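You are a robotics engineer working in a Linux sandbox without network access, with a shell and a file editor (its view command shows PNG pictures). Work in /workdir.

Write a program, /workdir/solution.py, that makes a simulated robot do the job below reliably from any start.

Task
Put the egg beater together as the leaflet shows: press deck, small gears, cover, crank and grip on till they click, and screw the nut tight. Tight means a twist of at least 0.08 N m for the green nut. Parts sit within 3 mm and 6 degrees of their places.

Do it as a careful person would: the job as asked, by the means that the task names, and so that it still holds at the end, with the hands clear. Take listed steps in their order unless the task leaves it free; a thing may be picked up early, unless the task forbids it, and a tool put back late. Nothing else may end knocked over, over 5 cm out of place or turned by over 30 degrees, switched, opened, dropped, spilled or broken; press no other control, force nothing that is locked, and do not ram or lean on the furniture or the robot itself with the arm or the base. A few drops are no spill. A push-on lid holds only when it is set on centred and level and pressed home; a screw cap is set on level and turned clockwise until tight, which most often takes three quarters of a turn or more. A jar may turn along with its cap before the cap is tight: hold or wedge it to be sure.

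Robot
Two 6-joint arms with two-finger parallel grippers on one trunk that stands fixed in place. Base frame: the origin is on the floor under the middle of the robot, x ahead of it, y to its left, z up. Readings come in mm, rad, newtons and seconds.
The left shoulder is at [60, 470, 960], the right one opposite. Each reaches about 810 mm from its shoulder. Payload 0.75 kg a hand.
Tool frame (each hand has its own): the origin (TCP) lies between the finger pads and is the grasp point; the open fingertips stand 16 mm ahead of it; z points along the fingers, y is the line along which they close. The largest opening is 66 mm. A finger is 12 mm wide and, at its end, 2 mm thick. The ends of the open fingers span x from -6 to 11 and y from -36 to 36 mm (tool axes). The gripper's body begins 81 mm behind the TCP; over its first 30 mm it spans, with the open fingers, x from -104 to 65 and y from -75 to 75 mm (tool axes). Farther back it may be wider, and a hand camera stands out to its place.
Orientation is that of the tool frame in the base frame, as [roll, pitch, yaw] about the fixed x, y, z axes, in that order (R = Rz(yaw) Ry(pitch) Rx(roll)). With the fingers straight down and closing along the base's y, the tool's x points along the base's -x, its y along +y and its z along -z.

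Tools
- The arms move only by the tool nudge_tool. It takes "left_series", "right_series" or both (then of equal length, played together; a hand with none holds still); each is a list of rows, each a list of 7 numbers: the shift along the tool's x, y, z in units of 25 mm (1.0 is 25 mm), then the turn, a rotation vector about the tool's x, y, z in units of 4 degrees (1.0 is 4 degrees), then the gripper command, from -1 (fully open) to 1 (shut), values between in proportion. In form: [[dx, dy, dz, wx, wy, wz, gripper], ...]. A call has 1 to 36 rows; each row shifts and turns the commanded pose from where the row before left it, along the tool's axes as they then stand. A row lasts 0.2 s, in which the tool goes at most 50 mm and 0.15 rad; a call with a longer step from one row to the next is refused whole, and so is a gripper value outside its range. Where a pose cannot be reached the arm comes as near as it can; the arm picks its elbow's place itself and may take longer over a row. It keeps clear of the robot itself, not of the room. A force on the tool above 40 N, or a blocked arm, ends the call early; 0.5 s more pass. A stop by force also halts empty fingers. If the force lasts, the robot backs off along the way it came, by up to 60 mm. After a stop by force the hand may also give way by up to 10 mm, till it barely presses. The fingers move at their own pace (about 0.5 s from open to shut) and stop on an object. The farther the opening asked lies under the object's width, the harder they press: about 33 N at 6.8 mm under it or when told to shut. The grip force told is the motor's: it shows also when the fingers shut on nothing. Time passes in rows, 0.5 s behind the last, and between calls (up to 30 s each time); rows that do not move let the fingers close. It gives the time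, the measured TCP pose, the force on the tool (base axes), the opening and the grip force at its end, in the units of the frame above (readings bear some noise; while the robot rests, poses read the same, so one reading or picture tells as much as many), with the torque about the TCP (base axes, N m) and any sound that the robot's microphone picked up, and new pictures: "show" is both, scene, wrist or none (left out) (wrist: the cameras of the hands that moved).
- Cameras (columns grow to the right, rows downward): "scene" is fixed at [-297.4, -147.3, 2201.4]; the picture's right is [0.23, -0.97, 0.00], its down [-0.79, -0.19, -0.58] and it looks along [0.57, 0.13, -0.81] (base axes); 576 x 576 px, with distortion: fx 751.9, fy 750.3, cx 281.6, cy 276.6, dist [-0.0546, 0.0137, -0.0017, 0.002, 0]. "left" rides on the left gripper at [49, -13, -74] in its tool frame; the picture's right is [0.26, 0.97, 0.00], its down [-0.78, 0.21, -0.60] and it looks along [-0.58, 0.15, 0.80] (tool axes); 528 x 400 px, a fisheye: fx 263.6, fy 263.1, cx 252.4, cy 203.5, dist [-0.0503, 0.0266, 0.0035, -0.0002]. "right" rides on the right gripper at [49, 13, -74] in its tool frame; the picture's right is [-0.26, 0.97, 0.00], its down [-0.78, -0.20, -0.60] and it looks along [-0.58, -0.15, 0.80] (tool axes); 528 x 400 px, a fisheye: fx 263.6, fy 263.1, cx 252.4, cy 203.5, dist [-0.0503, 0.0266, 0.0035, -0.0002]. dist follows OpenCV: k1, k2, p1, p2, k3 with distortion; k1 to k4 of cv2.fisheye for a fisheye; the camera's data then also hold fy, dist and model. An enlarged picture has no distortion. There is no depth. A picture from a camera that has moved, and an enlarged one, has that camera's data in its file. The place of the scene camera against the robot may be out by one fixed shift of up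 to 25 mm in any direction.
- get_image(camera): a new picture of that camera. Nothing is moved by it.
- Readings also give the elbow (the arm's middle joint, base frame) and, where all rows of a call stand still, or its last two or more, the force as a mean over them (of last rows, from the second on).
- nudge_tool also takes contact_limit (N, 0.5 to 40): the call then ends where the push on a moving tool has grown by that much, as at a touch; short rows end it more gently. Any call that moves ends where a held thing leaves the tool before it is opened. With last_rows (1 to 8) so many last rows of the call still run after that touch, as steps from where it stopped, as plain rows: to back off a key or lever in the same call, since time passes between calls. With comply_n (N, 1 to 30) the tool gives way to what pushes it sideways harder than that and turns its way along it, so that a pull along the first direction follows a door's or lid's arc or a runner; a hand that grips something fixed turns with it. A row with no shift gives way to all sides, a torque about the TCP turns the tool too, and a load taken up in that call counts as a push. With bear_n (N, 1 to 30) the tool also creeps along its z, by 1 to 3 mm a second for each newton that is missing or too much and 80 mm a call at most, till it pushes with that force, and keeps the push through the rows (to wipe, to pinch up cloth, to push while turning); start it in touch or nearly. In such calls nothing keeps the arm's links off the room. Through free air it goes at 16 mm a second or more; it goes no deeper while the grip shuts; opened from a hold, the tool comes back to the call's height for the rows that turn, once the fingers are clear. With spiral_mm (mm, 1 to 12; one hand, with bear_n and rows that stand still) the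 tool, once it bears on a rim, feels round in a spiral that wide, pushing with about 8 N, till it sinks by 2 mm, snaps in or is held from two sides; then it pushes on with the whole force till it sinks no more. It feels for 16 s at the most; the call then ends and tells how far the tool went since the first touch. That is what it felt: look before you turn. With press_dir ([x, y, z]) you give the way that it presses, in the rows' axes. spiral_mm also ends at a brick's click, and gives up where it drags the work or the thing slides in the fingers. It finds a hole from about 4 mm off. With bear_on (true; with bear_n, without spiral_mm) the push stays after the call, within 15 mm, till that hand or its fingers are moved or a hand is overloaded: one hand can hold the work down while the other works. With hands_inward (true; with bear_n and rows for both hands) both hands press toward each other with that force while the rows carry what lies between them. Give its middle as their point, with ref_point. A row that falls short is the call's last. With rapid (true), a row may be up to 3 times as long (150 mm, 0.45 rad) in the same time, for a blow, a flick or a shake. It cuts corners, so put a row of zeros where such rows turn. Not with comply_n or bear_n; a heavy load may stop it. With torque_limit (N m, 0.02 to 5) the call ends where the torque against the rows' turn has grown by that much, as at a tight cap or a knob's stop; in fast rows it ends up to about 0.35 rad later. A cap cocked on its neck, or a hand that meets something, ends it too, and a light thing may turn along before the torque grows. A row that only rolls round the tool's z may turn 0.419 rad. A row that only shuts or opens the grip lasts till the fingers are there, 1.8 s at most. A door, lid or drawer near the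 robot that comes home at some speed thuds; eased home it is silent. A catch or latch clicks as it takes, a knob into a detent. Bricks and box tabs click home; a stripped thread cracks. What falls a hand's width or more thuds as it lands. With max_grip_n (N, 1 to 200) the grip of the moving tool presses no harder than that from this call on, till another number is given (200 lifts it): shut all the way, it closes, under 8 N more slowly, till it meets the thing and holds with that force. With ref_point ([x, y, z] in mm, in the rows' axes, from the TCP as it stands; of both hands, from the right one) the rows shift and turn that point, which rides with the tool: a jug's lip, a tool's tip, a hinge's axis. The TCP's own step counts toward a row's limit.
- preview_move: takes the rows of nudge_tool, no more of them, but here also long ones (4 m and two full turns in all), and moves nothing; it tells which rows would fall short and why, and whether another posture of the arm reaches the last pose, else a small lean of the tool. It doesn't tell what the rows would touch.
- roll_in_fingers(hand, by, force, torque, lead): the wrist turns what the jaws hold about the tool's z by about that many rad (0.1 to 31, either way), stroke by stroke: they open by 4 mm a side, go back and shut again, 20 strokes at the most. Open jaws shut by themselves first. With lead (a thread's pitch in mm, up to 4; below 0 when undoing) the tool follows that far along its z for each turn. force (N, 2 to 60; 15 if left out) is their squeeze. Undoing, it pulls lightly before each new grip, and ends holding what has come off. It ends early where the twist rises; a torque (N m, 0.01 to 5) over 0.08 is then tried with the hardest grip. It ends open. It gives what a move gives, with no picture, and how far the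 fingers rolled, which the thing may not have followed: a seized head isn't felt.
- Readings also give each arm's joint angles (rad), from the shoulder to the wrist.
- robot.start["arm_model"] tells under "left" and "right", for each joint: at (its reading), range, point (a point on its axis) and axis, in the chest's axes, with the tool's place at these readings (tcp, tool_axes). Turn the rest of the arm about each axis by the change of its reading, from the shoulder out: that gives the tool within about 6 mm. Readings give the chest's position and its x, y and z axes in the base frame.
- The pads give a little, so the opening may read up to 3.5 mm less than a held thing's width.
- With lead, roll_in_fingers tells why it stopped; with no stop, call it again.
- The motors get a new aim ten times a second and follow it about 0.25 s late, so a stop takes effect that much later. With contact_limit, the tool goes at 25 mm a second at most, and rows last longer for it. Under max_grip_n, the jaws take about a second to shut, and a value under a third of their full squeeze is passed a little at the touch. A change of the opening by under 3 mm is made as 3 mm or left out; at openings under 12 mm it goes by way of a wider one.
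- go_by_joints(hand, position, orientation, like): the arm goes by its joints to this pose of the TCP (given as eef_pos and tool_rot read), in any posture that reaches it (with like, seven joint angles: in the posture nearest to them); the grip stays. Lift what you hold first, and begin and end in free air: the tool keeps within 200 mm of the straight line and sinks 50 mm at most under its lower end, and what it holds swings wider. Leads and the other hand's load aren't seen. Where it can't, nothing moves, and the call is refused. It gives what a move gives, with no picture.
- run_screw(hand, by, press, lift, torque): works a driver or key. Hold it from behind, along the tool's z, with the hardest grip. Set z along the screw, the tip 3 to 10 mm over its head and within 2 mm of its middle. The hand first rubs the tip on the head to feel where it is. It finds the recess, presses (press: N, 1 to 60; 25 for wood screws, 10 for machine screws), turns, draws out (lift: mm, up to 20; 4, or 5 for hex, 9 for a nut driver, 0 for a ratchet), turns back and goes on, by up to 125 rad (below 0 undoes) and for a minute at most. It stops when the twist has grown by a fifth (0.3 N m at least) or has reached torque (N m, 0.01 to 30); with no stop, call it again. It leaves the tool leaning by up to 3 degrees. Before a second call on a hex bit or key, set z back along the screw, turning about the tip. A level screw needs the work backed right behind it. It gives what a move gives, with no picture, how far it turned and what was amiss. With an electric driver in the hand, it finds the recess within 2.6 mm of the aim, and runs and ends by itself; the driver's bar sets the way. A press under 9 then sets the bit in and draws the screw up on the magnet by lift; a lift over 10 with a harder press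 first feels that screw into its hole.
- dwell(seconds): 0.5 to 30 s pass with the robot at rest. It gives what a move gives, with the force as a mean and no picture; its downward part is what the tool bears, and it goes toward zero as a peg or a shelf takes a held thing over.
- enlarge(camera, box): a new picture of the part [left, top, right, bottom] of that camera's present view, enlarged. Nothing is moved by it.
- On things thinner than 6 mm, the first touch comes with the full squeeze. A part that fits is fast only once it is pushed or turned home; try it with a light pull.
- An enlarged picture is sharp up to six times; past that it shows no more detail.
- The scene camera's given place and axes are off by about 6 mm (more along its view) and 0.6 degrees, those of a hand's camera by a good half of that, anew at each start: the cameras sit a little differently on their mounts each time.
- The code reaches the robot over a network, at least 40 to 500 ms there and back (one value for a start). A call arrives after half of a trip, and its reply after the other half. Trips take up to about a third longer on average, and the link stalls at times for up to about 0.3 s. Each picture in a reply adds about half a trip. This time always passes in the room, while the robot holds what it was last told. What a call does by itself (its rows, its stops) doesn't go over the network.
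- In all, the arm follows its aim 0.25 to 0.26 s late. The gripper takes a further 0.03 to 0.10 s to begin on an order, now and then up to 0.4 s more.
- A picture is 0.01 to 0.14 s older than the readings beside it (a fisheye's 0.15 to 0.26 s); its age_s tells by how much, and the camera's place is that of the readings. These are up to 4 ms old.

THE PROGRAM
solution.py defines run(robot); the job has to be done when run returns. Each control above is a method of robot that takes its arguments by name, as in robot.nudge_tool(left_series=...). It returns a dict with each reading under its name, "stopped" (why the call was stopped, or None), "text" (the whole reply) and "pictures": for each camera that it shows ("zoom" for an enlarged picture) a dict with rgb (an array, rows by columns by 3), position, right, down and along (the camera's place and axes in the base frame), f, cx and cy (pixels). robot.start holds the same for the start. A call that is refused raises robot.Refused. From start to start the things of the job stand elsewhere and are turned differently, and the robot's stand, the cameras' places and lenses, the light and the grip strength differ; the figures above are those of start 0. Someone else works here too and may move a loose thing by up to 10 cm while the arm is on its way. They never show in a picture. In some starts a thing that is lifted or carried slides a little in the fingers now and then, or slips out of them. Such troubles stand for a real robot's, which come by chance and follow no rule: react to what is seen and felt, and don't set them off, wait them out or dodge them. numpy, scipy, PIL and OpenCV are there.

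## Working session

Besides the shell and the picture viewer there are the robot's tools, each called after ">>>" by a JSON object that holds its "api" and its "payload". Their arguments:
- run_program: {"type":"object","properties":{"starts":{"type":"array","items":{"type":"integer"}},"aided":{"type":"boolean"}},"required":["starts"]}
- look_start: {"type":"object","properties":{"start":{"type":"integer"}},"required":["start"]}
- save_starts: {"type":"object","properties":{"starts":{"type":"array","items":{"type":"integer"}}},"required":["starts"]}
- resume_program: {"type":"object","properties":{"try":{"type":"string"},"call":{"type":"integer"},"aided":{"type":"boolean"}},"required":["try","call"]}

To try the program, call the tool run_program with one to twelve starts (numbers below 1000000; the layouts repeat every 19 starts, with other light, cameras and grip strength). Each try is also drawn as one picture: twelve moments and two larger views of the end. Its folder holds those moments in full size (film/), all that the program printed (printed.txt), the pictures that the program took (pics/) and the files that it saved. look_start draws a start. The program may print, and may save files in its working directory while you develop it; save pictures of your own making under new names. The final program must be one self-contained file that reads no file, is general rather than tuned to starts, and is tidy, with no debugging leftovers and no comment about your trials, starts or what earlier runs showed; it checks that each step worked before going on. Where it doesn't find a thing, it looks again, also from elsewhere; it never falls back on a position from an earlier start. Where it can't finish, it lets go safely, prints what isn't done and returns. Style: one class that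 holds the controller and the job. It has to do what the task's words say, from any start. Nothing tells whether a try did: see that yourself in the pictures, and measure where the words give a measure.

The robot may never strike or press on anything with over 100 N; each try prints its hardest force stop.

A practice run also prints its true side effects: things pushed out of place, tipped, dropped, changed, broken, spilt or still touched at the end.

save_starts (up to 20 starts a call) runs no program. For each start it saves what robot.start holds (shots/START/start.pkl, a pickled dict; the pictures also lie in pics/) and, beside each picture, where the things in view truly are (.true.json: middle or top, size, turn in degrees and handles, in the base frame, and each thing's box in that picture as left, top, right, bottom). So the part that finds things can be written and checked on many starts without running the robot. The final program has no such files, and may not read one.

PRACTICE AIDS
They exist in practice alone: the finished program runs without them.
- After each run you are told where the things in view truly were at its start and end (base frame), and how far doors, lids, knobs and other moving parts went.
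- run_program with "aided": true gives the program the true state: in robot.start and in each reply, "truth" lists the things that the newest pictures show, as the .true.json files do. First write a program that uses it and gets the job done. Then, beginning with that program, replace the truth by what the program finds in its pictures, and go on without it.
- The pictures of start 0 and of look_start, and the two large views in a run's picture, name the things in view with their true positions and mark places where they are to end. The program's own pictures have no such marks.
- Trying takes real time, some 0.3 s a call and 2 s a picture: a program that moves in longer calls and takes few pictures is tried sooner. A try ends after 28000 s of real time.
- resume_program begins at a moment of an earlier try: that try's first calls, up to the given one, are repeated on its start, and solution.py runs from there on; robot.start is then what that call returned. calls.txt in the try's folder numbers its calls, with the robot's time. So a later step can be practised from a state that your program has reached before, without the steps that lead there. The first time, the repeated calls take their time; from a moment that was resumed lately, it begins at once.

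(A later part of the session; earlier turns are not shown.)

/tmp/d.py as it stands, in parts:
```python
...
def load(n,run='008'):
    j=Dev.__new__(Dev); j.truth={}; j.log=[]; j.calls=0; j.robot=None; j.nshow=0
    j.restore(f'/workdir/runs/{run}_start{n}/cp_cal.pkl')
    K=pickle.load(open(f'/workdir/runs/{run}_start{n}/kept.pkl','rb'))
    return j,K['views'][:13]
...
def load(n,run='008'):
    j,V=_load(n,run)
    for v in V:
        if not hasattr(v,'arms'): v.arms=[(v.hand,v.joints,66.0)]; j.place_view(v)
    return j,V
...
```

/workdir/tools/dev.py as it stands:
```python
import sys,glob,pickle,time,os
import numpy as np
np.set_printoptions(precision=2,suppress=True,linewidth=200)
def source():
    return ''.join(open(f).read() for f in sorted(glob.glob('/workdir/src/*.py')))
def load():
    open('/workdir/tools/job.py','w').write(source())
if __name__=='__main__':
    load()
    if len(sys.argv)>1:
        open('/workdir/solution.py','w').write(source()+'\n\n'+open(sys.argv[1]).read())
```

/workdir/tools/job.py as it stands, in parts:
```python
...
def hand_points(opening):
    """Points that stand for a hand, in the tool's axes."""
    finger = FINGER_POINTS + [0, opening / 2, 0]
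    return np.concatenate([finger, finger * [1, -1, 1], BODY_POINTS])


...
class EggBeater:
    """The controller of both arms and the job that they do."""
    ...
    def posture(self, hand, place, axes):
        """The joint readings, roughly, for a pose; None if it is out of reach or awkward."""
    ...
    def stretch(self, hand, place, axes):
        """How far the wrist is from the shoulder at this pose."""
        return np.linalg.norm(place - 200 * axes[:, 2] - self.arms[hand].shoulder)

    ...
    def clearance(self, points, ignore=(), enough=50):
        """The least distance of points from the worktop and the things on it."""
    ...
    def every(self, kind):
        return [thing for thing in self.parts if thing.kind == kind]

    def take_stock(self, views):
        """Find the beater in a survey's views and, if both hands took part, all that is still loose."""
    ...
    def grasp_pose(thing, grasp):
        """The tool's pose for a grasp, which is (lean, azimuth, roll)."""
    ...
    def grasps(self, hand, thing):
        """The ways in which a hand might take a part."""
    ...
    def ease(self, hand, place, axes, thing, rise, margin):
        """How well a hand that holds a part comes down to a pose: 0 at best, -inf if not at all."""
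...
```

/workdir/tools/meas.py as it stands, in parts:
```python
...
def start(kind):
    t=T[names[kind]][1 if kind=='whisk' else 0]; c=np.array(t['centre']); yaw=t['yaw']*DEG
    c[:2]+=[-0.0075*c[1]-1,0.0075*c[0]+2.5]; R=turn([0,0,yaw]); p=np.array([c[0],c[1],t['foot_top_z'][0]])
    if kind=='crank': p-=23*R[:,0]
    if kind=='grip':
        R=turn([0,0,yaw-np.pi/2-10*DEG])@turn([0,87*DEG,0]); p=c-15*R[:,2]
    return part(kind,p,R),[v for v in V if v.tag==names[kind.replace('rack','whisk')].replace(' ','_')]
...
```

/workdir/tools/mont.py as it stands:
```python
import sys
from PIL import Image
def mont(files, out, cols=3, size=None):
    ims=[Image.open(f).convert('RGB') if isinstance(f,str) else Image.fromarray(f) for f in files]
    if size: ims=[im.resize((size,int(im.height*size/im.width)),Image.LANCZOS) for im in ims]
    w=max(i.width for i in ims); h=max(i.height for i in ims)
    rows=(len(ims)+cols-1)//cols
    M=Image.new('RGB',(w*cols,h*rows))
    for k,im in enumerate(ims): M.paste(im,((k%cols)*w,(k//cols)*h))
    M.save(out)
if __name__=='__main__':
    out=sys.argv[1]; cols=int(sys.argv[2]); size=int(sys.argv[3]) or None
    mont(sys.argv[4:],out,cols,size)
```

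```bash
cd /workdir; cat src/a_shapes.py
```

```text
def circle(x, y, radius, z):
    """The corners of a level circle; the radius may be a function of the angle."""
    angles = np.linspace(0, 2 * np.pi, 193)
    radii = radius(angles) if callable(radius) else radius
    return np.c_[x + radii * np.cos(angles), y + radii * np.sin(angles), z + 0 * angles]


def teeth(count):
    """The edges of a gear's teeth."""
    pitch = 0.625 * count
    tooth = np.array([[pitch - 1.55, -1.15, 8], [pitch + 1.25, -0.42, 8], [pitch + 1.25, 0.42, 8],
                      [pitch - 1.55, 1.15, 8]])
    edges = [tooth, (tooth - 8 * UP)[1:3], [tooth[1], tooth[1] - 8 * UP], [tooth[2], tooth[2] - 8 * UP]]
    return [edge @ turn([0, 0, 2 * np.pi * k / count]) for k in range(count) for edge in edges]


def shape(lathes, edges=(), blocks=(), bulk=(), period=0.0, wires=()):
    """A part's form, with its origin in the middle of its foot.

    lathes: (x, [(radius, z), ...]), turned solids that show edges and hide things.
    edges: further edges, each as a chain of corners.
    blocks: (x, radius, low z, high z), further cylinders that hide things.
    bulk: further such cylinders, which are only in the hands' way.
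    period: the turn after which the part looks the same; 0 if it is round.
    wires: the middle lines of thin wires, each as a chain of corners.
    """
    edges, blocks, cones = list(edges), list(blocks), []
    for x, profile in lathes:
        edges += [circle(x, 0, radius, z) for radius, z in profile]
        for (r0, z0), (r1, z1) in zip(profile, profile[1:]):
            if z1 > z0:
                cones.append((x, r0, z0, r1, z1))
                blocks.append((x, min(r0, r1), z0, z1))
    points, tangents = map(np.concatenate, zip(*[along(edge) for edge in edges]))
    return Record(points=points, tangents=tangents, cones=cones, blocks=blocks, bulk=blocks + list(bulk),
                  wires=[along(wire, 1.0) for wire in wires], period=period,
                  middle=np.array([19 * (period > 4), 0, points[:, 2].max() / 2]))


def along(corners, gap=0.5):
    """Evenly spaced points on a chain of corners, and its direction there."""
    corners = np.asarray(corners, float)
    steps = np.diff(corners, axis=0)
    ends = np.cumsum(np.linalg.norm(steps, axis=1))
    count = max(1, round(ends[-1] / gap))
    at = (np.arange(count) + 0.5) * ends[-1] / count
    piece = np.searchsorted(ends, at)
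    tangents = unit(steps[piece])
    return corners[piece + 1] - tangents * (ends[piece] - at)[:, None], tangents


def flutes(angles):
    return 12.75 + 0.45 * np.cos(12 * angles)


SIDES = (-30.0, 30.0)
WIRE = 0.85
LOOP = [(5.3, 13.3), (17.4, 17), (22.5, 28.7), (20.8, 51.5), (4.1, 72)]
SHAPES = {
    "jar": shape([(x, [(7.5, 4.3), (7.5, 7.3), (2, 7.3), (2, 21), (1.3, 23)]) for x in SIDES],
                 [circle(0, 0, radius, z) for radius, z in ((64, 0), (64, 4), (64, 92), (61, 92))],
                 bulk=[(0, 64, 0, 92)], period=np.pi),
    "rack": shape([], [[(-60, -26, 14), (60, -26, 14), (60, 26, 14), (-60, 26, 14), (-60, -26, 14)]],
                  bulk=[(x, 29, 0, 14) for x in (-42, -14, 14, 42)] + [(x, 3, 0, 30) for x in (-38, 38)],
                  period=np.pi),
    "whisk": shape([(0, [(6.5, 0), (6.5, 16), (3, 20.3), (3, 104.3), (1.1, 108)])],
                   bulk=[(0, 25, 12, 62), (0, 12, 62, 75)], period=np.pi / 3,
                   wires=[[radius * heading(k * np.pi / 3) + z * UP for radius, z in LOOP] for k in range(6)]),
    "deck": shape([(0, [(60, 0), (60, 8), (66, 8), (66, 13)]),
                   (0, [(5, 13), (5, 58.3), (4, 59.5), (3, 59.5), (3, 69.8), (1.7, 71.4)])],
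                  [circle(x, 0, 3.65, 13) for x in SIDES] + [circle(0, 0, 43.4, 19.4), circle(0, 0, 46.4, 18)],
                  bulk=[(0, 46.4, 13, 19.4)], period=np.pi),
    "drive": shape([(0, [(10, 8), (10, 33.5), (9.3, 34.2), (8, 34.2), (8, 45.2), (7.2, 46)])],
                   [circle(0, 0, 5.3, 46), *teeth(32)], [(0, 19.5, 0, 8)], [(0, 21, 0, 8)], np.pi / 16),
    "gear": shape([(0, [(7, 8), (7, 18)])], [circle(0, 0, 3.15, 18), *teeth(16)],
                  [(0, 9.5, 0, 8)], [(0, 11, 0, 8)], np.pi / 8),
    "cover": shape([(0, [(51, 0), (51, 23), (50, 24), (16, 24), (16, 32), (15, 33)])],
                   [circle(0, 0, 10.6, 33)]),
    "crank": shape([(0, [(14.1, 0), (14.1, 12)]), (50, [(3, 8), (3, 25.3), (2, 26.7)])],
                   [circle(0, 0, 8.2, 12)] + [[(14, y, z), (58, y, z)] for y in (-7, 7) for z in (0.5, 7.7)],
                   [(x, 6.9, 0, 7.6) for x in range(13, 55, 5)], [(53, 9.5, 0, 8)], 2 * np.pi),
    "grip": shape([(0, [(9.15, 0), (9.15, 20.5), (10.55, 24.5), (9.3, 28.5), (5, 30.5)])],
                  [circle(0, 0, 3.3, 0)], bulk=[(0, 10.6, 21, 29)]),
    "nut": shape([], [circle(0, 0, flutes, 0.8), circle(0, 0, flutes, 13), circle(0, 0, 10, 16)]
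                 + [[13.2 * heading(k * np.pi / 6) + z * UP for z in (1, 13)] for k in range(12)],
                 [(0, 12.2, 0, 13), (0, 10, 13, 16)], [(0, 13.2, 0, 14)], np.pi / 6),
}


def part(kind, place, axes=np.eye(3)):
    """A part at a pose; its edges are looked for only from its floor up, a height over its foot."""
    return Record(kind=kind, place=np.array(place, float), axes=np.array(axes, float), floor=0.0)


def is_lying(thing):
    return thing.axes[2, 2] < 0.7


def middle(thing):
    return thing.place + thing.axes @ SHAPES[thing.kind].middle


def outline(thing, eye, stride):
    """Points along a part's edges as seen from the eye, and their tangents."""
    model = SHAPES[thing.kind]
    eye = (eye - thing.place) @ thing.axes
    pieces = [(model.points, model.tangents)]
    for x, r0, z0, r1, z1 in model.cones:
        toward = eye - [x, 0, z0]
        cosine = (r0 + (r1 - r0) / (z1 - z0) * toward[2]) / np.hypot(*toward[:2])
        for side in (-1, 1) * (abs(cosine) < 0.9).item():
            out = heading(bearing(toward) + side * np.arccos(cosine))
            pieces.append(along([[x, 0, z0] + r0 * out, [x, 0, z1] + r1 * out]))
    for points, tangents in model.wires:
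        out = WIRE * unit(np.cross(tangents, eye - points))
        pieces += [(points + out, tangents), (points - out, tangents)]
    points, tangents = (np.concatenate(piece)[::stride] for piece in zip(*pieces))
    above = points[:, 2] >= thing.floor
    return thing.place + points[above] @ thing.axes.T, tangents[above] @ thing.axes.T


def hidden_by(thing, points, eye):
    """Which points a part hides from the eye."""
    start = (points - thing.place) @ thing.axes
    ray = (eye - points) @ thing.axes + 1e-9
    hidden = np.zeros(len(points), bool)
    for x, radius, low, high in SHAPES[thing.kind].blocks:
        ends = (np.array([[low + 0.03], [high - 0.03]]) - start[:, 2]) / ray[:, 2]
        first, last = np.maximum(ends.min(0), 0), np.minimum(ends.max(0), 1)
        flat = start[:, :2] - [x, 0]
        nearest = np.clip(-(flat * ray[:, :2]).sum(1) / (ray[:, :2] ** 2).sum(1), first, last)
        hidden |= (first < last) & (np.linalg.norm(flat + nearest[:, None] * ray[:, :2], axis=1)
                                    < radius - 0.05)
    return hidden


def distance_to(thing, points):
    """How far points are from a part; below 0 inside it."""
    local = (points - thing.place) @ thing.axes
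    gaps = []
    for x, radius, low, high in SHAPES[thing.kind].bulk:
        aside = np.hypot(local[:, 0] - x, local[:, 1]) - radius
        if thing.kind == "jar":
            aside = np.maximum(aside, -3 - aside)
        over = np.maximum(low - local[:, 2], local[:, 2] - high)
        gaps.append(np.where(np.minimum(aside, over) > 0, np.hypot(aside, over), np.maximum(aside, over)))
    return np.min(gaps, axis=0)


# The fingertip's lower corner, and one finger as half-spaces a x + b y + c z <= d with y from its
# inner face outward, both in the tool's axes.
TIP = np.array([8.5, 0.0, 15.5])
FINGER = np.array([[0, -1, 0, 0.5], [0, 0, 1, 17], [0, 0, -1, 75], [0, 1, 0.45, 10.7],
                   [1, 0, 0.28, 14], [-1, 0, 0.36, 10.5]])


def box(*sides, gap=12):
    """Points that fill a box."""
    return np.stack(np.meshgrid(*[np.linspace(low, high, 2 + int((high - low) / gap))
                                  for low, high in sides]), -1).reshape(-1, 3)


FINGER_POINTS = np.concatenate([
    box((-3.5 - 0.36 * back, 8.5 + 0.3 * back), (0, min(2.3 + 0.43 * back, 27)), (15.5 - back,) * 2,
        gap=4 + back / 8) for back in (0, 3, 6, 10, 14, 19, 24, 30, 37, 45, 53, 62, 75)])
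BODY_POINTS = np.concatenate([box((40, 64), (-24, 24), (-90, -69)), box((-112, -55), (-24, 24), (-134, -95), gap=20),
                              box((-30, 28), (-72, 72), (-110, -70), gap=20),
                              box((-30, 30), (-30, 30), (-230, -130), gap=31)])


def hand_points(opening):
    """Points that stand for a hand, in the tool's axes."""
    finger = FINGER_POINTS + [0, opening / 2, 0]
    return np.concatenate([finger, finger * [1, -1, 1], BODY_POINTS])


def part_points(thing):
    """Points that stand for a part."""
    rims = [circle(x, 0, radius, z)[::8] for x, radius, *levels in SHAPES[thing.kind].bulk for z in levels]
    return thing.place + np.concatenate(rims) @ thing.axes.T


def hidden_by_fingers(hand, points, eye):
    """Which points the fingers of a hand, given as (TCP, axes, opening), hide from the eye."""
    tcp, axes, opening = hand
    hidden = np.zeros(len(points), bool)
    for side in (-1, 1):
        mirror = np.array([1, side, 1])
        start = (points - tcp) @ axes * mirror - [0, opening / 2, 0]
        ray = (eye - points) @ axes * mirror
        room, rate = FINGER[:, 3] - start @ FINGER[:, :3].T, ray @ FINGER[:, :3].T + 1e-12
        first = np.where(rate < 0, room / rate, 0).max(1)
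        last = np.where(rate > 0, room / rate, 1).min(1)
        hidden |= np.maximum(first, 0) < np.minimum(last, 1)
    return hidden


def shown(view, points):
    """Which points, of an array of any shape, a whole picture shows from near enough."""
    pixels = project(view, points)
    seen = ((pixels > 0) & (pixels < np.array(view.rgb.shape[1::-1]) - 1)).all(-1)
    seen &= (np.linalg.norm(pixels - view.centre, axis=-1) < 265) & (np.linalg.norm(points - view.place, axis=-1) < 450)
    for hand in view.hands:
        seen[seen] = ~hidden_by_fingers(hand, points[seen], view.place)
    return seen


def contrast(view, sigma):
    """The picture's colour gradients, by columns and by rows."""
    cache = vars(view).setdefault("gradients", {})
    if sigma not in cache:
        smooth = blur(np.sqrt(view.rgb.astype(np.float32) + 8), sigma)
        grey = smooth.mean(2, keepdims=True)
        smooth = grey + 1.6 * (smooth - grey)
        cache[sigma] = [cv2.Sobel(smooth, cv2.CV_32F, *order, scale=sigma / 8)
                        for order in ((1, 0), (0, 1))]
    return cache[sigma]


def edge_strength(view, pixels, normals, sigma):
    """How plainly an edge with these normals runs through these pixels, from 0 to 1."""
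    by_x, by_y = (sample(image, pixels) for image in contrast(view, sigma))
    nx, ny = normals[:, None, :1], normals[:, None, 1:]
    across = ((by_x * nx + by_y * ny) ** 2).sum(2)
    along = ((by_y * nx - by_x * ny) ** 2).sum(2)
    strength = np.sqrt(np.maximum(across - 3 * along, 0))
    return strength / (strength + 0.35)


def visible_edges(view, thing, scene):
    """The edge points of a part that the view shows, with their pixels and normals."""
    scale = view.focal[0] / np.linalg.norm(thing.place - view.place)
    points, tangents = outline(thing, view.place, max(1, round(9 / scale)))
    pixels = project(view, points)
    seen = ((pixels > 4) & (pixels < np.array(view.rgb.shape[1::-1]) - 5)).all(1)
    seen &= (points - view.place) @ view.axes[:, 2] > 10
    for other in scene:
        seen[seen] = ~hidden_by(other, points[seen], view.place)
    for hand in view.hands:
        seen[seen] = ~hidden_by_fingers(hand, points[seen], view.place)
    ahead = unit(project(view, points + 0.01 * tangents) - pixels)
    return points[seen], pixels[seen], (ahead[:, ::-1] * [1, -1])[seen]


def pixel_slopes(view, points):
    """How the pixels of points move with the points."""
    pixels = project(view, points)
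    return np.stack([project(view, points + 0.01 * axis) - pixels for axis in np.eye(3)], -1) / 0.01


def displace(thing, shift, spin, pivot):
    rotation = turn(spin)
    thing.place = pivot + rotation @ (thing.place - pivot) + shift
    thing.axes = rotation @ thing.axes


def search(views, things, scene, reach, spins=(UP * 0,), axes=np.eye(3), pivot=None):
    """Shift parts together, within the reach along three axes, and turn them to where most edges show.

    Returns the shift and a score of the edges.
    """
    step = max(0.4, max(reach) / 10)
    shifts = np.stack(np.meshgrid(*[np.arange(-int(r / step), int(r / step) + 1) * step
                                    for r in reach]), -1).reshape(-1, 3) @ axes.T
    scores = np.zeros((len(spins), len(shifts)))
    pivot = middle(things[0]) if pivot is None else pivot
    for score, spin in zip(scores, spins):
        for thing in things:
            displace(thing, 0, spin, pivot)
        for view in views:
            for thing in things:
                points, pixels, normals = visible_edges(view, thing, scene)
                if len(points):
                    few = slice(None, None, 1 + len(points) // 200)
                    moved = pixels[few, None] + shifts @ pixel_slopes(view, points[few]).transpose(0, 2, 1)
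                    scale = view.focal[0] / np.linalg.norm(thing.place - view.place)
                    sigma = int(np.clip(0.45 * step * scale + 0.5, 1, 4))
                    score += (edge_strength(view, moved, normals[few], sigma) - 0.15).sum(0) * few.step
        for thing in things:
            displace(thing, 0, -spin, pivot)
    scores *= 1 - 0.06 * (shifts ** 2).sum(1) / max(reach) ** 2
    spin, shift = np.unravel_index(scores.argmax(), scores.shape)
    for thing in things:
        displace(thing, shifts[shift], spins[spin], pivot)
    return shifts[shift], scores.max()


def glance(view, things, scene, reach):
    """How far across one view parts lie from where they are thought to, and the score of their edges there."""
    shift, score = search([view], things, scene, (reach, reach, 0), axes=view.axes)
    for thing in things:
        thing.place = thing.place - shift
    return np.r_[(shift @ view.axes)[:2], score]


def triangulate(views, groups, glances):
    """Shift groups of parts, and the second of two views a little, to suit the glances at them."""
    rows, sides = [np.diag([0.25] * 3 * len(groups) + [0.6] * 3)], [np.zeros(3 * len(groups) + 3)]
    for g, pair in enumerate(glances):
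        for v, (view, (*shift, score)) in enumerate(zip(views, pair)):
            weight = 3 * np.clip(score / 25, 0, 1)
            rows.append(weight * np.kron(np.r_[np.eye(len(groups))[g], -v], view.axes.T[:2]))
            sides.append(weight * np.array(shift))
    shifts = np.linalg.lstsq(np.concatenate(rows), np.concatenate(sides), rcond=None)[0].reshape(-1, 3)
    for things, shift in zip([*groups, views[1:]], shifts):
        for thing in things:
            thing.place = thing.place + shift


def yaws(span, step):
    """Turns about the vertical, spread over the span."""
    count = max(1, round(span / step))
    return (np.arange(count) - count // 2)[:, None] * span / count * UP


def fit(views, groups, scene, widths=WIDTHS, slack=8.0):
    """Move groups of parts, and all views but the first a little, until the edges lie on those seen.

    A group is (parts, pivot, spreads of the shift and the turn in base axes). For each group and
    view, the number of edge points found and the number sought are returned.
    """
    loose = slack * np.array([0.25] * 3 + [0.05 * DEG] * 3)
    spreads = np.concatenate([group[2] for group in groups] + [0 * loose] + [loose] * (len(views) - 1))
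    total = np.zeros(len(spreads))
    found = np.zeros((len(groups), len(views), 2))
    for width in widths:
        normal, pull = np.eye(len(total)), -total
        found[:] = 0
        for v, view in enumerate(views):
            for g, (things, pivot, _) in enumerate(groups):
                for thing in things:
                    points, pixels, normals = visible_edges(view, thing, scene)
                    if not len(points):
                        continue
                    slopes = np.einsum("na,nai->ni", normals, pixel_slopes(view, points))
                    scale = np.linalg.norm(slopes, axis=1).mean()
                    offsets, weights = nearest_edges(view, pixels, normals, max(width * scale, 1.0))
                    found[g, v] += (weights > 0.2).sum(), len(points)
                    rows = np.zeros((len(points), len(total)))
                    rows[:, 6 * g:6 * g + 6] = np.c_[slopes, np.cross(points - pivot, slopes)]
                    at = 6 * (len(groups) + v)
                    rows[:, at:at + 6] = -np.c_[slopes, np.cross(points - view.place, slopes)]
                    rows *= spreads
                    weights = weights / max(width * scale, 1.5) ** 2
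                    normal += (rows * weights[:, None]).T @ rows
                    pull = pull + rows.T @ (weights * offsets)
        step = np.linalg.solve(normal, pull) * (1.4 if width > 0.2 else 1)
        total = total + step
        step = (step * spreads).reshape(-1, 6)
        for (things, pivot, _), change in zip(groups, step):
            for thing in things:
                displace(thing, change[:3], change[3:], pivot)
        for view, change in zip(views, step[len(groups):]):
            displace(view, change[:3], change[3:], view.place)
    return found


def share(found):
    """The share of the edge points sought that a fit found."""
    return found[..., 0].sum() / max(found[..., 1].sum(), 1)


def nearest_edges(view, pixels, normals, width):
    """For each edge point, the offset in pixels to the edge that it most likely is, and its weight."""
    offsets = np.arange(-int(2.5 * width) - 2, int(2.5 * width) + 3, dtype=float)
    tangents = normals[:, ::-1] * [-1, 1]
    strength = np.mean([edge_strength(view, (pixels + shift * tangents)[:, None]
                                      + offsets[:, None] * normals[:, None], normals, 1)
                        for shift in (-2.0, 0.0, 2.0)], 0)
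    before, middle, after = strength[:, :-2], strength[:, 1:-1], strength[:, 2:]
    peaks = (middle > before) & (middle >= after)
    fine = offsets[1:-1] + peaks * (after - before) / (2 * np.maximum(2 * middle - before - after, 1e-6))
    merit = peaks * middle * np.exp(-0.5 * (fine / width) ** 2)
    best = np.arange(len(pixels)), merit.argmax(1)
    return fine[best], merit[best]
```

```bash
cd /workdir; ls runs/021_start12 | grep -v '^s[0-9]' | head -30; tail -70 runs/021_start12/log.txt | cut -c1-220; df -h . | tail -1; du -sh runs
```

```text
calls.txt
cp_nut.pkl
film
film.png
kept.pkl
log.txt
pics
printed.txt
solution.py
survey51.pkl
    f9 8.1 w 24.9 Tz -0.02 F 7 11 0 e -2.2 0.8 -0.3
    f9 8.7 w 24.9 Tz 0.19 F -5 -11 -1 e -1.4 3.2 -0.6
[761] s080_gauge_nut 387.2 -21.0 1046.4 tilt 0.9 -1.1 yaw 42.2 found 262/500 417/769
STROKE 16 [762] t 1287 height 2.57 yaw 12.2 TRUE went 121.0 total 1920.0 [1045.0, 1062.0] -80.0 jar [384.0, -14.0, 946.0] -117.0 crank 99.0
    f9 8.1 w 24.9 Tz -0.03 F 6 8 0 e -0.9 -1.2 0.1
    f9 7.9 w 24.9 Tz 0.21 F -4 -12 -0 e -1.0 0.3 -0.4
[769] s081_gauge_nut 386.6 -21.7 1045.4 tilt 1.0 -0.9 yaw 41.5 found 273/500 386/784
STROKE 17 [770] t 1309 height 1.69 yaw 11.5 TRUE went 119.0 total 2039.0 [1045.0, 1061.0] 160.0 jar [383.0, -15.0, 946.0] -118.0 crank 98.0
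    f9 8.5 w 24.9 Tz 0.05 F 7 10 2 e -1.7 0.6 -0.3
    f9 8.2 w 24.9 Tz 0.19 F -2 -8 -0 e -1.3 2.8 -0.7
[780] s082_gauge_nut 386.7 -22.2 1045.4 tilt 0.8 -1.0 yaw 42.6 found 287/503 402/776
STROKE 18 [781] t 1335 height 1.60 yaw 12.6 TRUE went 118.0 total 2157.0 [1045.0, 1061.0] 42.0 jar [383.0, -16.0, 946.0] -118.0 crank 98.0
    f9 9.4 w 25.5 Tz 0.13 F 2 4 1 e -3.2 -2.0 -0.0
    f9 9.5 w 25.5 Tz 0.30 F -4 -9 -0 e -4.9 3.0 -0.8
[788] s083_gauge_nut 386.7 -22.6 1045.1 tilt 0.9 -0.7 yaw 52.6 found 316/501 433/782
STROKE 19 [789] t 1358 height 1.16 yaw -7.4 TRUE went 17.0 total 2174.0 [1045.0, 1061.0] 25.0 jar [383.0, -16.0, 946.0] -118.0 crank 97.0
    f9 9.0 w 25.3 Tz 0.25 F 8 6 2 e -0.3 -1.9 0.0 nut 24.0 jar -119.0 hand 90
    f9 8.7 w 25.1 Tz 0.22 F 4 4 2 e -2.6 -3.6 -0.1 nut 24.0 jar -119.0 hand 66
    f9 8.2 w 24.9 Tz 0.06 F -6 -9 0 e -6.3 -3.2 0.0 nut 24.0 jar -119.0 hand 42
    f9 8.4 w 23.7 Tz 0.21 F -4 -10 -1 e -9.1 -0.9 -1.0 nut 24.0 jar -118.0 hand 18
    f9 7.1 w 20.4 Tz 0.36 F -6 -12 0 e -13.2 3.7 -1.0 nut 25.0 jar -118.0 hand -6
[805] s084_gauge_nut 391.2 -23.1 1045.2 tilt 1.1 -0.6 yaw 56.6 found 288/500 406/763
STROKE 20 [806] t 1385 height 1.07 yaw -3.4 TRUE went 1.0 total 2175.0 [1045.0, 1061.0] 28.0 jar [388.0, -17.0, 946.0] -114.0 crank 100.0
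    f12 11.5 w 25.3 Tz 0.32 F 5 3 3 e -0.6 -4.7 0.2 nut 28.0 jar -114.0 hand 90
    f12 9.8 w 23.4 Tz 0.09 F 2 3 2 e -5.6 -8.6 0.7 nut 28.0 jar -114.0 hand 66
   STOPPED 815 stopped in row 4 (right hand): the held thing left the tool; the commanded pose is now the measured one
    the right hand was stopped: stopped in row 4 (right hand): the held thing left the tool; the commanded pose is now the measured one at 61
[820] s085_gauge_nut 391.2 -23.4 1045.2 tilt 0.9 -0.5 yaw 52.9 found 283/500 441/810
STROKE 21 [821] t 1411 height 1.10 yaw -7.1 TRUE went 0.0 total 2175.0 [1045.0, 1061.0] 28.0 jar [388.0, -17.0, 946.0] -114.0 crank 100.0
    f16 16.6 w 25.1 Tz 0.41 F 7 5 3 e -1.0 -2.6 -0.4 nut 23.0 jar -120.0 hand 90
    f16 15.7 w 24.9 Tz 0.11 F 5 4 2 e -3.4 -4.8 -0.6 nut 20.0 jar -123.0 hand 66
    f16 15.5 w 24.9 Tz 0.33 F -4 -5 -0 e -8.7 -0.8 -1.0 nut 2.0 jar -140.0 hand 42
    f16 15.3 w 24.9 Tz 0.28 F -3 -9 1 e -8.6 1.0 -1.5 nut 2.0 jar -140.0 hand 18
    f16 16.8 w 25.3 Tz 0.39 F -4 -11 0 e -7.9 2.4 -1.8 nut 2.0 jar -141.0 hand -7
[840] s086_gauge_nut 384.7 -23.9 1045.2 tilt 1.2 -0.6 yaw 55.5 found 192/463 388/827
STROKE 22 [841] t 1440 height 1.26 yaw -4.5 TRUE went -1.0 total 2174.0 [1045.0, 1061.0] 2.0 jar [381.0, -17.0, 946.0] -141.0 crank 73.0
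    f22 18.7 w 24.8 Tz 0.46 F 6 5 2 e -2.6 -0.7 -0.2 nut -12.0 jar -155.0 hand 91
    f22 18.6 w 24.8 Tz 0.38 F 6 3 2 e -5.0 -1.6 -0.3 nut -35.0 jar -178.0 hand 67
    f22 19.1 w 24.8 Tz 0.39 F -3 -6 0 e -6.8 1.3 -0.3 nut -58.0 jar 160.0 hand 43
    f22 19.4 w 24.9 Tz 0.26 F -3 -7 -0 e -6.7 3.1 -0.9 nut -58.0 jar 160.0 hand 19
    f22 18.5 w 24.8 Tz 0.55 F -3 -7 0 e -7.8 6.7 -0.9 nut -76.0 jar 142.0 hand -4
[856] s087_gauge_nut 378.2 -20.6 1045.5 tilt 1.5 -0.6 yaw 69.5 found 205/500 382/842
STROKE 23 [857] t 1465 height 1.74 yaw 9.5 TRUE went 1.0 total 2175.0 [1045.0, 1061.0] -76.0 jar [375.0, -13.0, 946.0] 142.0 crank -4.0
    f33 28.8 w 24.6 Tz 0.52 F 7 6 3 e -1.3 -1.8 -0.6 nut -99.0 jar 118.0 hand 90
    f33 28.9 w 24.6 Tz 0.41 F 4 5 2 e -3.6 -2.3 -0.6 nut -123.0 jar 95.0 hand 66
    f33 29.0 w 24.6 Tz 0.48 F -3 -6 1 e -5.3 -0.5 -0.6 nut -145.0 jar 72.0 hand 42
    f33 29.4 w 24.8 Tz 0.53 F -4 -7 -0 e -5.7 1.1 -0.7 nut -165.0 jar 52.0 hand 18
    f33 29.2 w 24.6 Tz 0.58 F -2 -9 0 e -4.3 2.2 -1.2 nut -165.0 jar 52.0 hand -6
[876] s088_gauge_nut 374.8 -20.7 1045.3 tilt 1.2 -0.4 yaw 76.8 found 269/502 244/814
STROKE 24 [877] t 1494 height 1.83 yaw -13.2 TRUE went -1.0 total 2174.0 [1045.0, 1061.0] -165.0 jar [371.0, -13.0, 946.0] 52.0 crank -88.0
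    f33 28.9 w 24.8 Tz 0.51 F 6 4 3 e -0.4 -0.4 0.2 nut 173.0 jar 31.0 hand 90
    f33 29.2 w 24.9 Tz 0.45 F 4 4 2 e -1.5 0.3 0.2 nut 151.0 jar 9.0 hand 66
    f33 29.0 w 24.6 Tz 0.32 F -4 -8 0 e -1.6 1.6 0.0 nut 149.0 jar 6.0 hand 43
    f33 29.2 w 24.6 Tz 0.51 F -4 -6 0 e -2.1 3.4 -0.0 nut 130.0 jar -13.0 hand 19
    f33 28.6 w 24.8 Tz 0.61 F -3 -9 -0 e -2.5 4.9 -0.3 nut 108.0 jar -35.0 hand -4
[895] s089_gauge_nut 371.5 -18.7 1045.1 tilt 0.6 -0.3 yaw 78.7 found 321/503 367/833
STROKE 25 [896] t 1521 height 1.74 yaw -11.3 TRUE went 0.0 total 2174.0 [1045.0, 1061.0] 108.0 jar [368.0, -12.0, 946.0] -35.0 crank -176.0
Traceback (most recent call last):
  File "solution.py", line 47, in run
    nut_exp(j)
    ~~~~~~~^^^
  File "solution.py", line 41, in nut_exp
    j.move(h,*j.raised(h,*j.pose(h),j.pose(h)[0][2]+25)); j.park(h); j.relax(o); j.park(o)
                                                                                 ~~~~~~^^^
  File "/workdir/tools/job.py", line 923, in park
    self.follow(hand, path)
    ~~~~~~~~~~~^^^^^^^^^^^^
  File "/workdir/tools/job.py", line 766, in follow
    raise Trouble(f"the {hand} hand fell short")
job.Trouble: the left hand fell short
/dev/vda        252G  6.6G   75G   9% /
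5.1G	runs
```

```bash
cd /workdir; cat /tmp/n2.py; tail -25 runs/021_start15/log.txt | cut -c1-200; ls runs/021_start15 | grep -v '^s[0-9]'; ls runs/021_start15/s*.pkl | tail -3; grep -n -B8 -A6 'no clear way' runs/021_start6/log.txt | cut -c1-200
```

```text
import sys,time,json; sys.path.insert(0,'/workdir/tools')
from devjob import *
k=pickle.load(open('/workdir/runs/020_start5/cp_grip.pkl','rb')); j=EggBeater.__new__(EggBeater); vars(j).update(k)
nut=j.every('nut')[0]; deck=j.every('deck')[0]; crank=j.every('crank')[0]; grip=j.every('grip')[0]
nut.place=j.spot((deck,0),151); j.built.append(nut)
for n in range(19):
    T=json.load(open(f'/workdir/shots/{n}/pics/000_scene.true.json')); T=T if isinstance(T,list) else T.get('things')
    c=[t for t in T if t['name']=='beating jar'][0]['centre']; d=np.r_[c[:2]-j.built[0].place[:2],0]
    for t in j.built: t.place=t.place+d
    j.area.back=c[0]+75
    nearer=min(HANDS,key=lambda h:np.linalg.norm(deck.place-j.arms[h].shoulder))
    w=((-100 if nearer=='left' else 100)*DEG-bearing(crank.axes[:,0]))*UP; p=crank.place.copy()
    for t in (crank,grip): displace(t,0,w,p)
    t0=time.time()
    try:
        h,g,pr=j.plan_twist(nut,(deck,0)); tip=pr.place+pr.axes@TIP-deck.place
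        print(n,c[:2],h,'lean',round(g[0][0]/DEG),'az',round(g[0][1]/DEG),round(g[-1][1]/DEG),'sweep',5*len(g)-5,'prop at',round(bearing(tip)/DEG),'az',round(bearing(pr.axes[:,2])/DEG),'lean',round(np.arccos(-pr.axes[2,2])/DEG),'merit %.1f'%pr.merit,'%.1fs'%(time.time()-t0))
    except Trouble as e: print(n,c,e)
    return step(*arguments)
  File "/workdir/tools/job.py", line 1664, in put_on
    hand = self.fetch(thing, site)
  File "/workdir/tools/job.py", line 1638, in fetch
    way = self.plan(thing, lambda thing: self.seats(thing, site))
  File "/workdir/tools/job.py", line 1316, in plan
    raise Trouble(f"the {thing.kind} cannot be reached")
job.Trouble: the grip cannot be reached

During handling of the above exception, another exception occurred:

Traceback (most recent call last):
  File "solution.py", line 46, in run
    j.assemble(); j.checkpoint('nut')
    ~~~~~~~~~~^^
  File "/workdir/tools/job.py", line 1722, in assemble
    self.persist(self.put_on, *self.every("grip"), (crank, 50))
    ~~~~~~~~~~~~^^^^^^^^^^^^^^^^^^^^^^^^^^^^^^^^^^^^^^^^^^^^^^^
  File "/workdir/tools/job.py", line 1688, in persist
    self.trace_trouble()
    ~~~~~~~~~~~~~~~~~~^^
  File "/workdir/tools/devjob.py", line 92, in _trouble
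    if s.ntrouble>5: raise RuntimeError('too many troubles')
                     ^^^^^^^^^^^^^^^^^^^^^^^^^^^^^^^^^^^^^^^
RuntimeError: too many troubles
calls.txt
film
film.png
kept.pkl
log.txt
pics
printed.txt
solution.py
survey51.pkl
runs/021_start15/s046_sight_crank.pkl
runs/021_start15/s047_sight_crank.pkl
runs/021_start15/survey51.pkl
212-DONE crank clock 602.0 calls 431
213-   TRUE crank [431.0, 2.0, 1046.0] [1032.0, 1059.0] 92.0
214-   TRUE jar [432.0, -20.0, 946.0] [900.0, 992.0] -81.0
215-PLAN grip right [ 45.   0. 180.] 28 -3.0
216-[436] s047_locate_grip 270.0 -199.5 907.0 tilt 8.9 56.5 yaw 81.0 found 355/517
217-PLAN grip right [ 45.   0. 180.] 28 -2.0
218-[442] s048_locate_grip 267.8 -197.8 906.6 tilt 9.6 56.4 yaw 80.3 found 237/469
219-took the grip: 17.3 wide
220:no clear way for the right hand to [ 422.   19. 1090.]; looking again
221-TROUBLE at call 447 clock 652.5
222-[482] s049_pin_jar 431.4 -24.0 899.9 tilt -1.0 -0.6 yaw -80.6 found 345/425 117/160 26/41 220/279
223-[482] s050_pin_jar 431.4 -24.2 899.8 tilt -1.0 -0.6 yaw -80.6 found 346/425 119/160 30/42 219/279
224-[490] s051_sight_grip 427.5 24.5 1067.8 tilt -1.0 -0.2 yaw 51.0 found 90/131 199/338 17/23 291/349 212/332 270/355
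225-[495] s052_sight_grip 429.0 29.4 1064.0 tilt -1.4 -0.2 yaw 51.0 found 91/137 189/319 27/36 227/388 66/267 225/332
226-  sink498 -0.4 -0.7 15.4 r -0.2 0.2 -0.0 P0 F 7 8 3
--
276-Traceback (most recent call last):
277-  File "solution.py", line 47, in run
278-    nut_exp(j)
279-    ~~~~~~~^^^
280-  File "solution.py", line 10, in nut_exp
281-    a.grip=1-38/33; place,axes=j.grasp_pose(nut,grasps[-1]); j.travel(h,place+20*UP,axes); j.move(h,(place+3*UP,axes))
282-                                                             ~~~~~~~~^^^^^^^^^^^^^^^^^^^^
283-  File "/workdir/tools/job.py", line 909, in travel
284:    raise Trouble(f"no clear way for the {hand} hand to {np.round(place)}")
285:job.Trouble: no clear way for the right hand to [ 426.  -24. 1092.]
```

```bash
cd /workdir; grep -n -B3 -A2 'cannot reach' runs/021_start0/log.txt | head -20 | cut -c1-200; ls runs/021_start0/*.pkl | tail -8; grep -n 'pin_grip\|pin_nut' runs/021_start15/log.txt | head; cat runs/021_start15/log.txt | head -30 | cut -c1-150
```

```text
82-   TRUE deck [547.0, 24.0, 1020.0] [984.0, 1056.0] -92.0
83-   TRUE jar [547.0, 24.0, 946.0] [900.0, 992.0] 88.0
84-PLAN drive right [60. 10.  0.] 67.4 -1.6
85:the right hand cannot reach [ 555. -332.  958.]; looking again
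86-TROUBLE at call 184 clock 291.0
87-[249] s027_pin_jar 549.6 30.3 900.2 tilt -0.7 -0.7 yaw 86.9 found 194/255 192/256 144/220 139/235 86/116 124/178 44/86
--
97-[249] s037_pin_grip 497.7 -282.1 900.0 tilt 0.0 0.0 yaw -0.5 found 21/50 5/46 22/42 18/38 4/26
98-[249] s038_pin_grip 489.5 -286.5 909.1 tilt 51.7 24.5 yaw 25.4 found 31/52 27/48 31/44 30/40 22/31
99-PLAN drive right [60. 10.  0.] 67.4 -1.6
100:the right hand cannot reach [ 555. -332.  958.]; looking again
101-TROUBLE at call 249 clock 389.1
102-[311] s039_pin_jar 549.8 30.4 900.3 tilt -0.7 -0.7 yaw 87.2 found 189/281 205/254 124/186 149/234 114/169 68/95 98/151
--
112-[311] s049_pin_grip 498.7 -280.8 900.0 tilt 0.0 0.0 yaw 0.2 found 20/57 4/46 24/46 20/42
113-[311] s050_pin_grip 489.7 -286.3 909.1 tilt 52.0 23.9 yaw 24.7 found 32/54 26/48 30/44 28/40
114-PLAN drive right [60. 10.  0.] 67.4 -1.6
115:the right hand cannot reach [ 556. -332.  958.]; looking again
116-TROUBLE at call 311 clock 488.4
117-[373] s051_pin_jar 550.0 29.8 900.1 tilt -0.8 -0.5 yaw 72.7 found 155/235 155/234 140/216 153/219 108/183 55/119
runs/021_start0/s020_sight_whisk.pkl
runs/021_start0/s021_sight_whisk.pkl
runs/021_start0/s022_sight_whisk.pkl
runs/021_start0/s023_locate_deck.pkl
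runs/021_start0/s024_sight_deck.pkl
runs/021_start0/s025_sight_deck.pkl
runs/021_start0/s026_sight_deck.pkl
runs/021_start0/survey51.pkl
14:[51] s012_pin_nut 390.1 -270.9 900.0 tilt 0.0 0.0 yaw 2.8 found 35/66 27/44 19/32 17/33
15:[51] s013_pin_grip 567.8 -284.8 900.0 tilt 0.0 0.0 yaw 0.3 found 18/50 7/42 6/14 7/34 8/34
16:[51] s014_pin_grip 560.8 -294.2 909.2 tilt 0.9 57.2 yaw 89.1 found 37/60 22/43 23/34 23/41 17/34
253:[527] s051_pin_nut 390.1 -271.1 900.0 tilt 0.0 0.0 yaw 0.3 found 37/67 15/22 22/37
254:[527] s052_pin_grip 569.0 -283.9 900.0 tilt 0.0 0.0 yaw 0.1 found 11/46 7/42 9/38 8/34 6/32
255:[527] s053_pin_grip 560.7 -294.0 909.2 tilt 2.7 57.2 yaw 87.2 found 30/50 24/42 27/41 27/41 16/34
261:[589] s057_pin_nut 389.7 -270.8 900.1 tilt 0.0 0.0 yaw 0.1 found 35/67 31/54 18/34
262:[589] s058_pin_grip 554.2 -274.1 900.0 tilt 0.0 0.0 yaw -0.7 found 10/49 13/42 8/38 7/35 12/34
263:[589] s059_pin_grip 560.5 -294.3 909.2 tilt 2.9 57.1 yaw 87.1 found 23/44 22/41 27/43 25/41 16/31
269:[651] s063_pin_nut 389.6 -270.9 900.1 tilt 0.0 0.0 yaw 0.0 found 38/68 28/52 33/54
calibrated on 4973 patches that agree to 0.52 mm
[51] s000_pin_jar 524.6 45.4 900.4 tilt 0.0 0.0 yaw 0.7 found 141/347 128/295 186/311 159/285 100/211 117/181 133/244
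[51] s001_pin_jar 524.3 45.6 900.4 tilt 0.0 0.0 yaw -84.0 found 188/352 148/293 229/313 184/286 119/210 143/186 163/248
[51] s002_pin_deck 507.0 233.5 900.1 tilt 0.0 0.0 yaw 0.2 found 121/147 213/235 184/213 155/190 115/141
[51] s003_pin_cover 381.4 -118.3 899.9 tilt 0.0 0.0 yaw -0.7 found 219/243 144/174 179/194 192/212 143/162 122/128 100/103
[51] s004_pin_rack 360.3 265.3 899.8 tilt 0.0 0.0 yaw 73.5 found 62/69 59/63 53/63 54/58
[51] s005_pin_whisk 350.0 229.1 913.9 tilt 0.0 0.0 yaw 73.5 found 86/149 67/91 60/144 74/129 83/121 53/86
[51] s006_pin_whisk 372.0 302.0 914.0 tilt 0.0 0.0 yaw 72.1 found 93/141 74/142 81/131 60/96
[51] s007_pin_crank 401.7 155.6 899.8 tilt 0.0 0.0 yaw -109.3 found 60/78 60/79 71/74 46/66 46/56 48/57 48/53
[51] s008_pin_drive 409.9 44.3 900.1 tilt 0.0 0.0 yaw -2.3 found 95/178 73/174 82/181 76/164 64/162 79/146 46/125
[51] s009_pin_gear 486.5 -211.3 900.0 tilt 0.0 0.0 yaw -4.6 found 50/96 34/70 33/69 35/65 25/58 22/56
[51] s010_pin_gear 442.0 -268.1 900.0 tilt 0.0 0.0 yaw -2.6 found 63/107 38/77 35/71 32/66 19/54 26/52
[51] s011_pin_gear 486.6 -211.2 900.0 tilt 0.0 0.0 yaw -4.6 found 51/96 34/70 34/69 36/65 25/58 22/56
[51] s012_pin_nut 390.1 -270.9 900.0 tilt 0.0 0.0 yaw 2.8 found 35/66 27/44 19/32 17/33
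[51] s013_pin_grip 567.8 -284.8 900.0 tilt 0.0 0.0 yaw 0.3 found 18/50 7/42 6/14 7/34 8/34
[51] s014_pin_grip 560.8 -294.2 909.2 tilt 0.9 57.2 yaw 89.1 found 37/60 22/43 23/34 23/41 17/34
PLAN whisk left [ 55. -30.   0.] 93 -0.2
[55] s015_locate_whisk 372.3 302.7 913.7 tilt -0.3 -0.2 yaw 73.7 found 301/387
took the whisk: 4.6 wide
[68] s016_sight_whisk 524.4 15.2 999.1 tilt 1.8 -0.7 yaw 62.2 found 346/441 187/259 47/98 274/461
[72] s017_sight_whisk 528.1 16.6 927.9 tilt -0.4 0.0 yaw 62.1 found 351/441 287/415 174/354 405/820
  sink79 0.5 -0.7 12.7 r -0.2 0.1 0.1 P0 F 2 -1 3
  sink80 1.1 -0.5 9.5 r -0.3 0.1 0.5 P0 F 1 -0 2
  sink81 0.6 0.1 6.0 r -0.0 -0.1 0.1 P0 F 1 -1 2
  sink82 0.6 -0.1 2.4 r 0.2 0.0 -0.1 P0 F 2 0 2
  sink83 0.8 -0.4 0.8 r -0.1 -0.1 0.2 P0 F 6 -5 -1
  sink84 0.6 0.1 0.0 r -0.0 -0.1 -0.0 P0 F 7 -6 -0
  sink85 0.8 -0.2 -0.2 r -0.2 -0.2 0.0 P0 F -1 1 4
  sink86 1.1 -0.2 -0.2 r -0.2 -0.2 0.1 P2 F -1 0 6
  sink87 1.0 -0.1 -0.2 r -0.2 -0.2 0.0 P3 F 0 -1 8
```

```bash
cd /workdir; python3 - <<'E'
import json
for n in range(19):
    T=json.load(open(f'/workdir/shots/{n}/pics/000_scene.true.json')); T=T if isinstance(T,list) else T.get('things')
    print(n,'; '.join(f"{t['name'].split()[-1] if t['name']!='drive gear' else 'drive'} {t['centre'][0]:.0f},{t['centre'][1]:.0f}"+(f"@{t['yaw']:.0f}" if t['name'] in('crank grip','crank arm') else '') for t in T if t['name'] in ('beating jar','crank grip','crank arm','drive gear','small gear','green nut','gear cover','gear deck','whisk rack')))
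E
```

```text
0 jar 547,24; drive 561,-337; deck 546,201; gear 403,-264; gear 468,-128; cover 568,-190; arm 406,19@-123; grip 499,-287@-55; nut 393,-164; rack 398,195
1 jar 499,7; drive 481,-218; deck 492,188; gear 405,-141; gear 475,-124; cover 373,-286; arm 340,70@157; grip 483,-290@-86; nut 379,-30; rack 334,195
2 jar 536,71; drive 454,-255; deck 529,249; gear 418,-85; gear 599,-175; cover 516,-115; arm 392,117@7; grip 416,-151@-49; nut 553,-240; rack 394,246
3 jar 447,36; drive 338,-313; deck 433,198; gear 475,-356; gear 318,-218; cover 433,-180; arm 299,1@-180; grip 309,-71@-156; nut 398,-286; rack 307,226
4 jar 464,71; drive 398,-223; deck 504,236; gear 322,169; gear 507,-159; cover 410,-105; arm 338,76@86; grip 312,-192@148; nut 553,-204; rack 360,262
5 jar 468,81; drive 371,-268; deck 447,277; gear 472,-199; gear 384,-206; cover 442,-105; arm 329,-52@-114; grip 293,-178@149; nut 301,165; rack 309,322
6 jar 433,-22; drive 312,-49; deck 418,185; gear 485,-215; gear 398,-418; cover 375,-197; arm 280,57@2; grip 274,-181@-177; nut 359,-313; rack 286,169
7 jar 441,91; drive 341,-50; deck 436,247; gear 399,-267; gear 459,-249; cover 455,-103; arm 305,153@80; grip 336,-326@-56; nut 312,-162; rack 313,273
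8 jar 399,4; drive 283,100; deck 417,215; gear 289,-361; gear 262,-177; cover 453,-384; arm 334,-143@-20; grip 435,-210@-33; nut 317,-283; rack 300,220
9 jar 415,-58; drive 262,-230; deck 446,209; gear 454,-422; gear 290,-122; cover 377,-231; arm 316,70@166; grip 413,-320@-7; nut 481,-205; rack 300,225
10 jar 468,71; drive 438,-52; deck 490,241; gear 513,-82; gear 356,20; cover 492,-177; arm 340,116@40; grip 374,-184@-167; nut 377,-307; rack 346,255
11 jar 444,26; drive 391,-122; deck 437,218; gear 488,-156; gear 506,-269; cover 371,-334; arm 325,-72@99; grip 282,8@-84; nut 502,-368; rack 317,222
12 jar 386,-6; drive 273,-316; deck 424,194; gear 310,-198; gear 390,-277; cover 461,-180; arm 239,-60@111; grip 510,-353@-20; nut 397,-337; rack 277,217
13 jar 447,19; drive 364,-335; deck 456,200; gear 283,4; gear 416,-363; cover 444,-203; arm 339,20@91; grip 324,-172@-68; nut 428,-96; rack 313,227
14 jar 425,-8; drive 305,-334; deck 425,194; gear 287,-169; gear 282,-95; cover 408,-184; arm 283,50@-23; grip 425,-292@-37; nut 516,-131; rack 281,160
15 jar 520,54; drive 407,51; deck 500,241; gear 445,-262; gear 489,-204; cover 382,-113; arm 389,140@-108; grip 565,-270@-11; nut 393,-265; rack 353,270
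16 jar 502,60; drive 480,-204; deck 496,254; gear 326,-144; gear 394,-227; cover 424,-102; arm 303,-31@65; grip 456,-311@178; nut 401,-299; rack 351,199
17 jar 516,39; drive 483,-318; deck 520,233; gear 396,-188; gear 361,67; cover 507,-113; arm 397,151@74; grip 577,-326@-134; nut 514,-248; rack 391,273
18 jar 451,10; drive 315,-207; deck 435,185; gear 510,-142; gear 336,-283; cover 426,-168; arm 320,44@-150; grip 454,-341@-163; nut 304,-50; rack 294,224
```

```bash
cd /workdir; cat > tools/off.py <<'E'
import sys; sys.path.insert(0,'/workdir/tools')
from devjob import *
def restore(run,n,shot=None,survey=None):
    """offline controller from a survey pkl (and the state of a later shot)"""
    d=f'/workdir/runs/{run}_start{n}/'
    st=pickle.load(open(f'/workdir/shots/{n%19}/start.pkl','rb'))
    j=EggBeater(Record(start=st))
    k=pickle.load(open(survey and d+survey or sorted(glob.glob(d+'survey*.pkl'))[0],'rb')); j.arms=k['arms']; j.take_stock(k['views']); j.views=k['views']; j.truth=k['truth']
    if shot:
        s=pickle.load(open(glob.glob(d+shot+'*.pkl')[0],'rb')); j.arms=s['arms']; j.things=s['things']; j.built=s['built']; j.parts=list(j.things); j.views=s['views']
        for h,_,o in s['views'][0].arms: j.reading[h+'_grip_width']=o
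    return j
E
cat > /tmp/a1.py <<'E'
import sys; sys.path.insert(0,'/workdir/tools')
from off import *
j=restore('021',15,'s047'); print(j.area)
g=j.every('grip')[0]; print(g.place,g.axes[:,2])
for h in HANDS:
    for gr in j.grasps(h,g):
        p,a=j.grasp_pose(g,gr); po=j.posture(h,p,a)
        pts=np.concatenate([p+z*UP+hand_points(18+sp)@a.T for z,sp in ((0,0),(0,12),(12,12),(25,12))])
        if j.stretch(h,p,a)<600: print(h,np.round(np.array(gr)/DEG),round(j.stretch(h,p+20*UP,a)),None if po is None else np.round(po/DEG),round(j.clearance(pts,[g],12),1),round(j.ease(h,p,a,g,20,12),1))
print(np.round(j.arms['right'].limits/DEG))
E
python3 /tmp/a1.py
```

```text
namespace(front=np.float64(276.0), back=np.float64(582.0), left=np.int64(616))
[ 560.78 -294.2   909.19] [0.02 1.   0.05]
right [-50.   0.   0.] 509 [ 3. 36. 78. 53. 70. 75.] -19.8 -inf
right [-50.   0. 180.] 510 [   4.   36.   78.   53.   70. -105.] -18.6 -inf
right [-45.   0.   0.] 513 [ 5. 35. 77. 48. 69. 79.] -18.1 -inf
right [-45.   0. 180.] 514 [   5.   35.   77.   47.   69. -101.] -18.0 -inf
right [-40.   0.   0.] 518 [ 7. 34. 76. 42. 69. 83.] -15.9 -inf
right [-40.   0. 180.] 519 [  7.  34.  75.  42.  69. -96.] -14.9 -inf
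right [-35.   0.   0.] 522 [ 8. 34. 74. 37. 68. 87.] -14.9 -inf
right [-35.   0. 180.] 524 [  9.  34.  74.  36.  69. -92.] -14.9 -inf
right [-30.   0.   0.] 527 [10. 34. 72. 31. 69. 92.] -13.3 -inf
right [-30.   0. 180.] 529 [ 10.  34.  72.  31.  69. -88.] -12.0 -inf
right [-25.   0.   0.] 533 [12. 34. 70. 25. 70. 96.] -11.7 -inf
right [-25.   0. 180.] 534 [ 12.  34.  70.  25.  70. -83.] -11.7 -inf
right [-20.   0.   0.] 538 [ 14.  34.  68.  20.  71. 100.] -11.6 -inf
right [-20.   0. 180.] 540 [ 14.  35.  68.  20.  71. -79.] -11.7 -inf
right [-15.   0.   0.] 544 [ 16.  35.  66.  14.  73. 104.] -11.7 -inf
right [-15.   0. 180.] 546 [ 16.  35.  65.  14.  73. -76.] -11.3 -inf
right [-10.   0.   0.] 550 [ 17.  36.  64.   9.  75. 107.] -10.1 -inf
right [-10.   0. 180.] 552 [ 18.  36.  63.   9.  75. -72.] -9.7 -inf
right [-5.  0.  0.] 556 [ 19.  37.  61.   4.  78. 110.] -9.3 -inf
right [ -5.   0. 180.] 558 [ 20.  38.  60.   4.  78. -69.] -9.3 -inf
right [0. 0. 0.] 562 [ 21.  39.  58.  -0.  81. 113.] -9.4 -inf
right [  0.   0. 180.] 564 [ 22.  39.  57.  -0.  81. -67.] -9.4 -inf
right [5. 0. 0.] 568 [ 23.  41.  55.  -5.  84. 115.] -9.4 -inf
right [  5.   0. 180.] 570 [ 24.  41.  54.  -5.  84. -65.] -9.4 -inf
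right [10.  0.  0.] 575 [ 25.  43.  52. -10.  88. 117.] -9.7 -inf
right [ 10.   0. 180.] 577 [ 25.  43.  51. -10.  88. -63.] -10.1 -inf
right [15.  0.  0.] 581 [ 27.  45.  48. -14.  91. 118.] -11.3 -inf
right [ 15.   0. 180.] 583 [ 27.  46.  47. -14.  92. -62.] -11.9 -inf
right [20.  0.  0.] 587 [ 28.  48.  44. -18.  95. 119.] -12.6 -inf
right [ 20.   0. 180.] 589 [ 29.  49.  42. -18.  96. -61.] -12.6 -inf
right [25.  0.  0.] 594 [ 30.  51.  39. -23. 100. 119.] -12.6 -inf
right [ 25.   0. 180.] 595 [ 30.  52.  38. -23. 100. -61.] -12.6 -inf
right [30.  0.  0.] 599 [ 31.  55.  34. -27. 104. 118.] -12.6 -inf
right [ 30.   0. 180.] 601 [ 31.  56.  32. -27. 105. -62.] -13.3 -inf
[[-175.  175.]
 [-104.   70.]
 [   2.  178.]
 [-175.  175.]
 [-105.  126.]
 [-175.  175.]]
```

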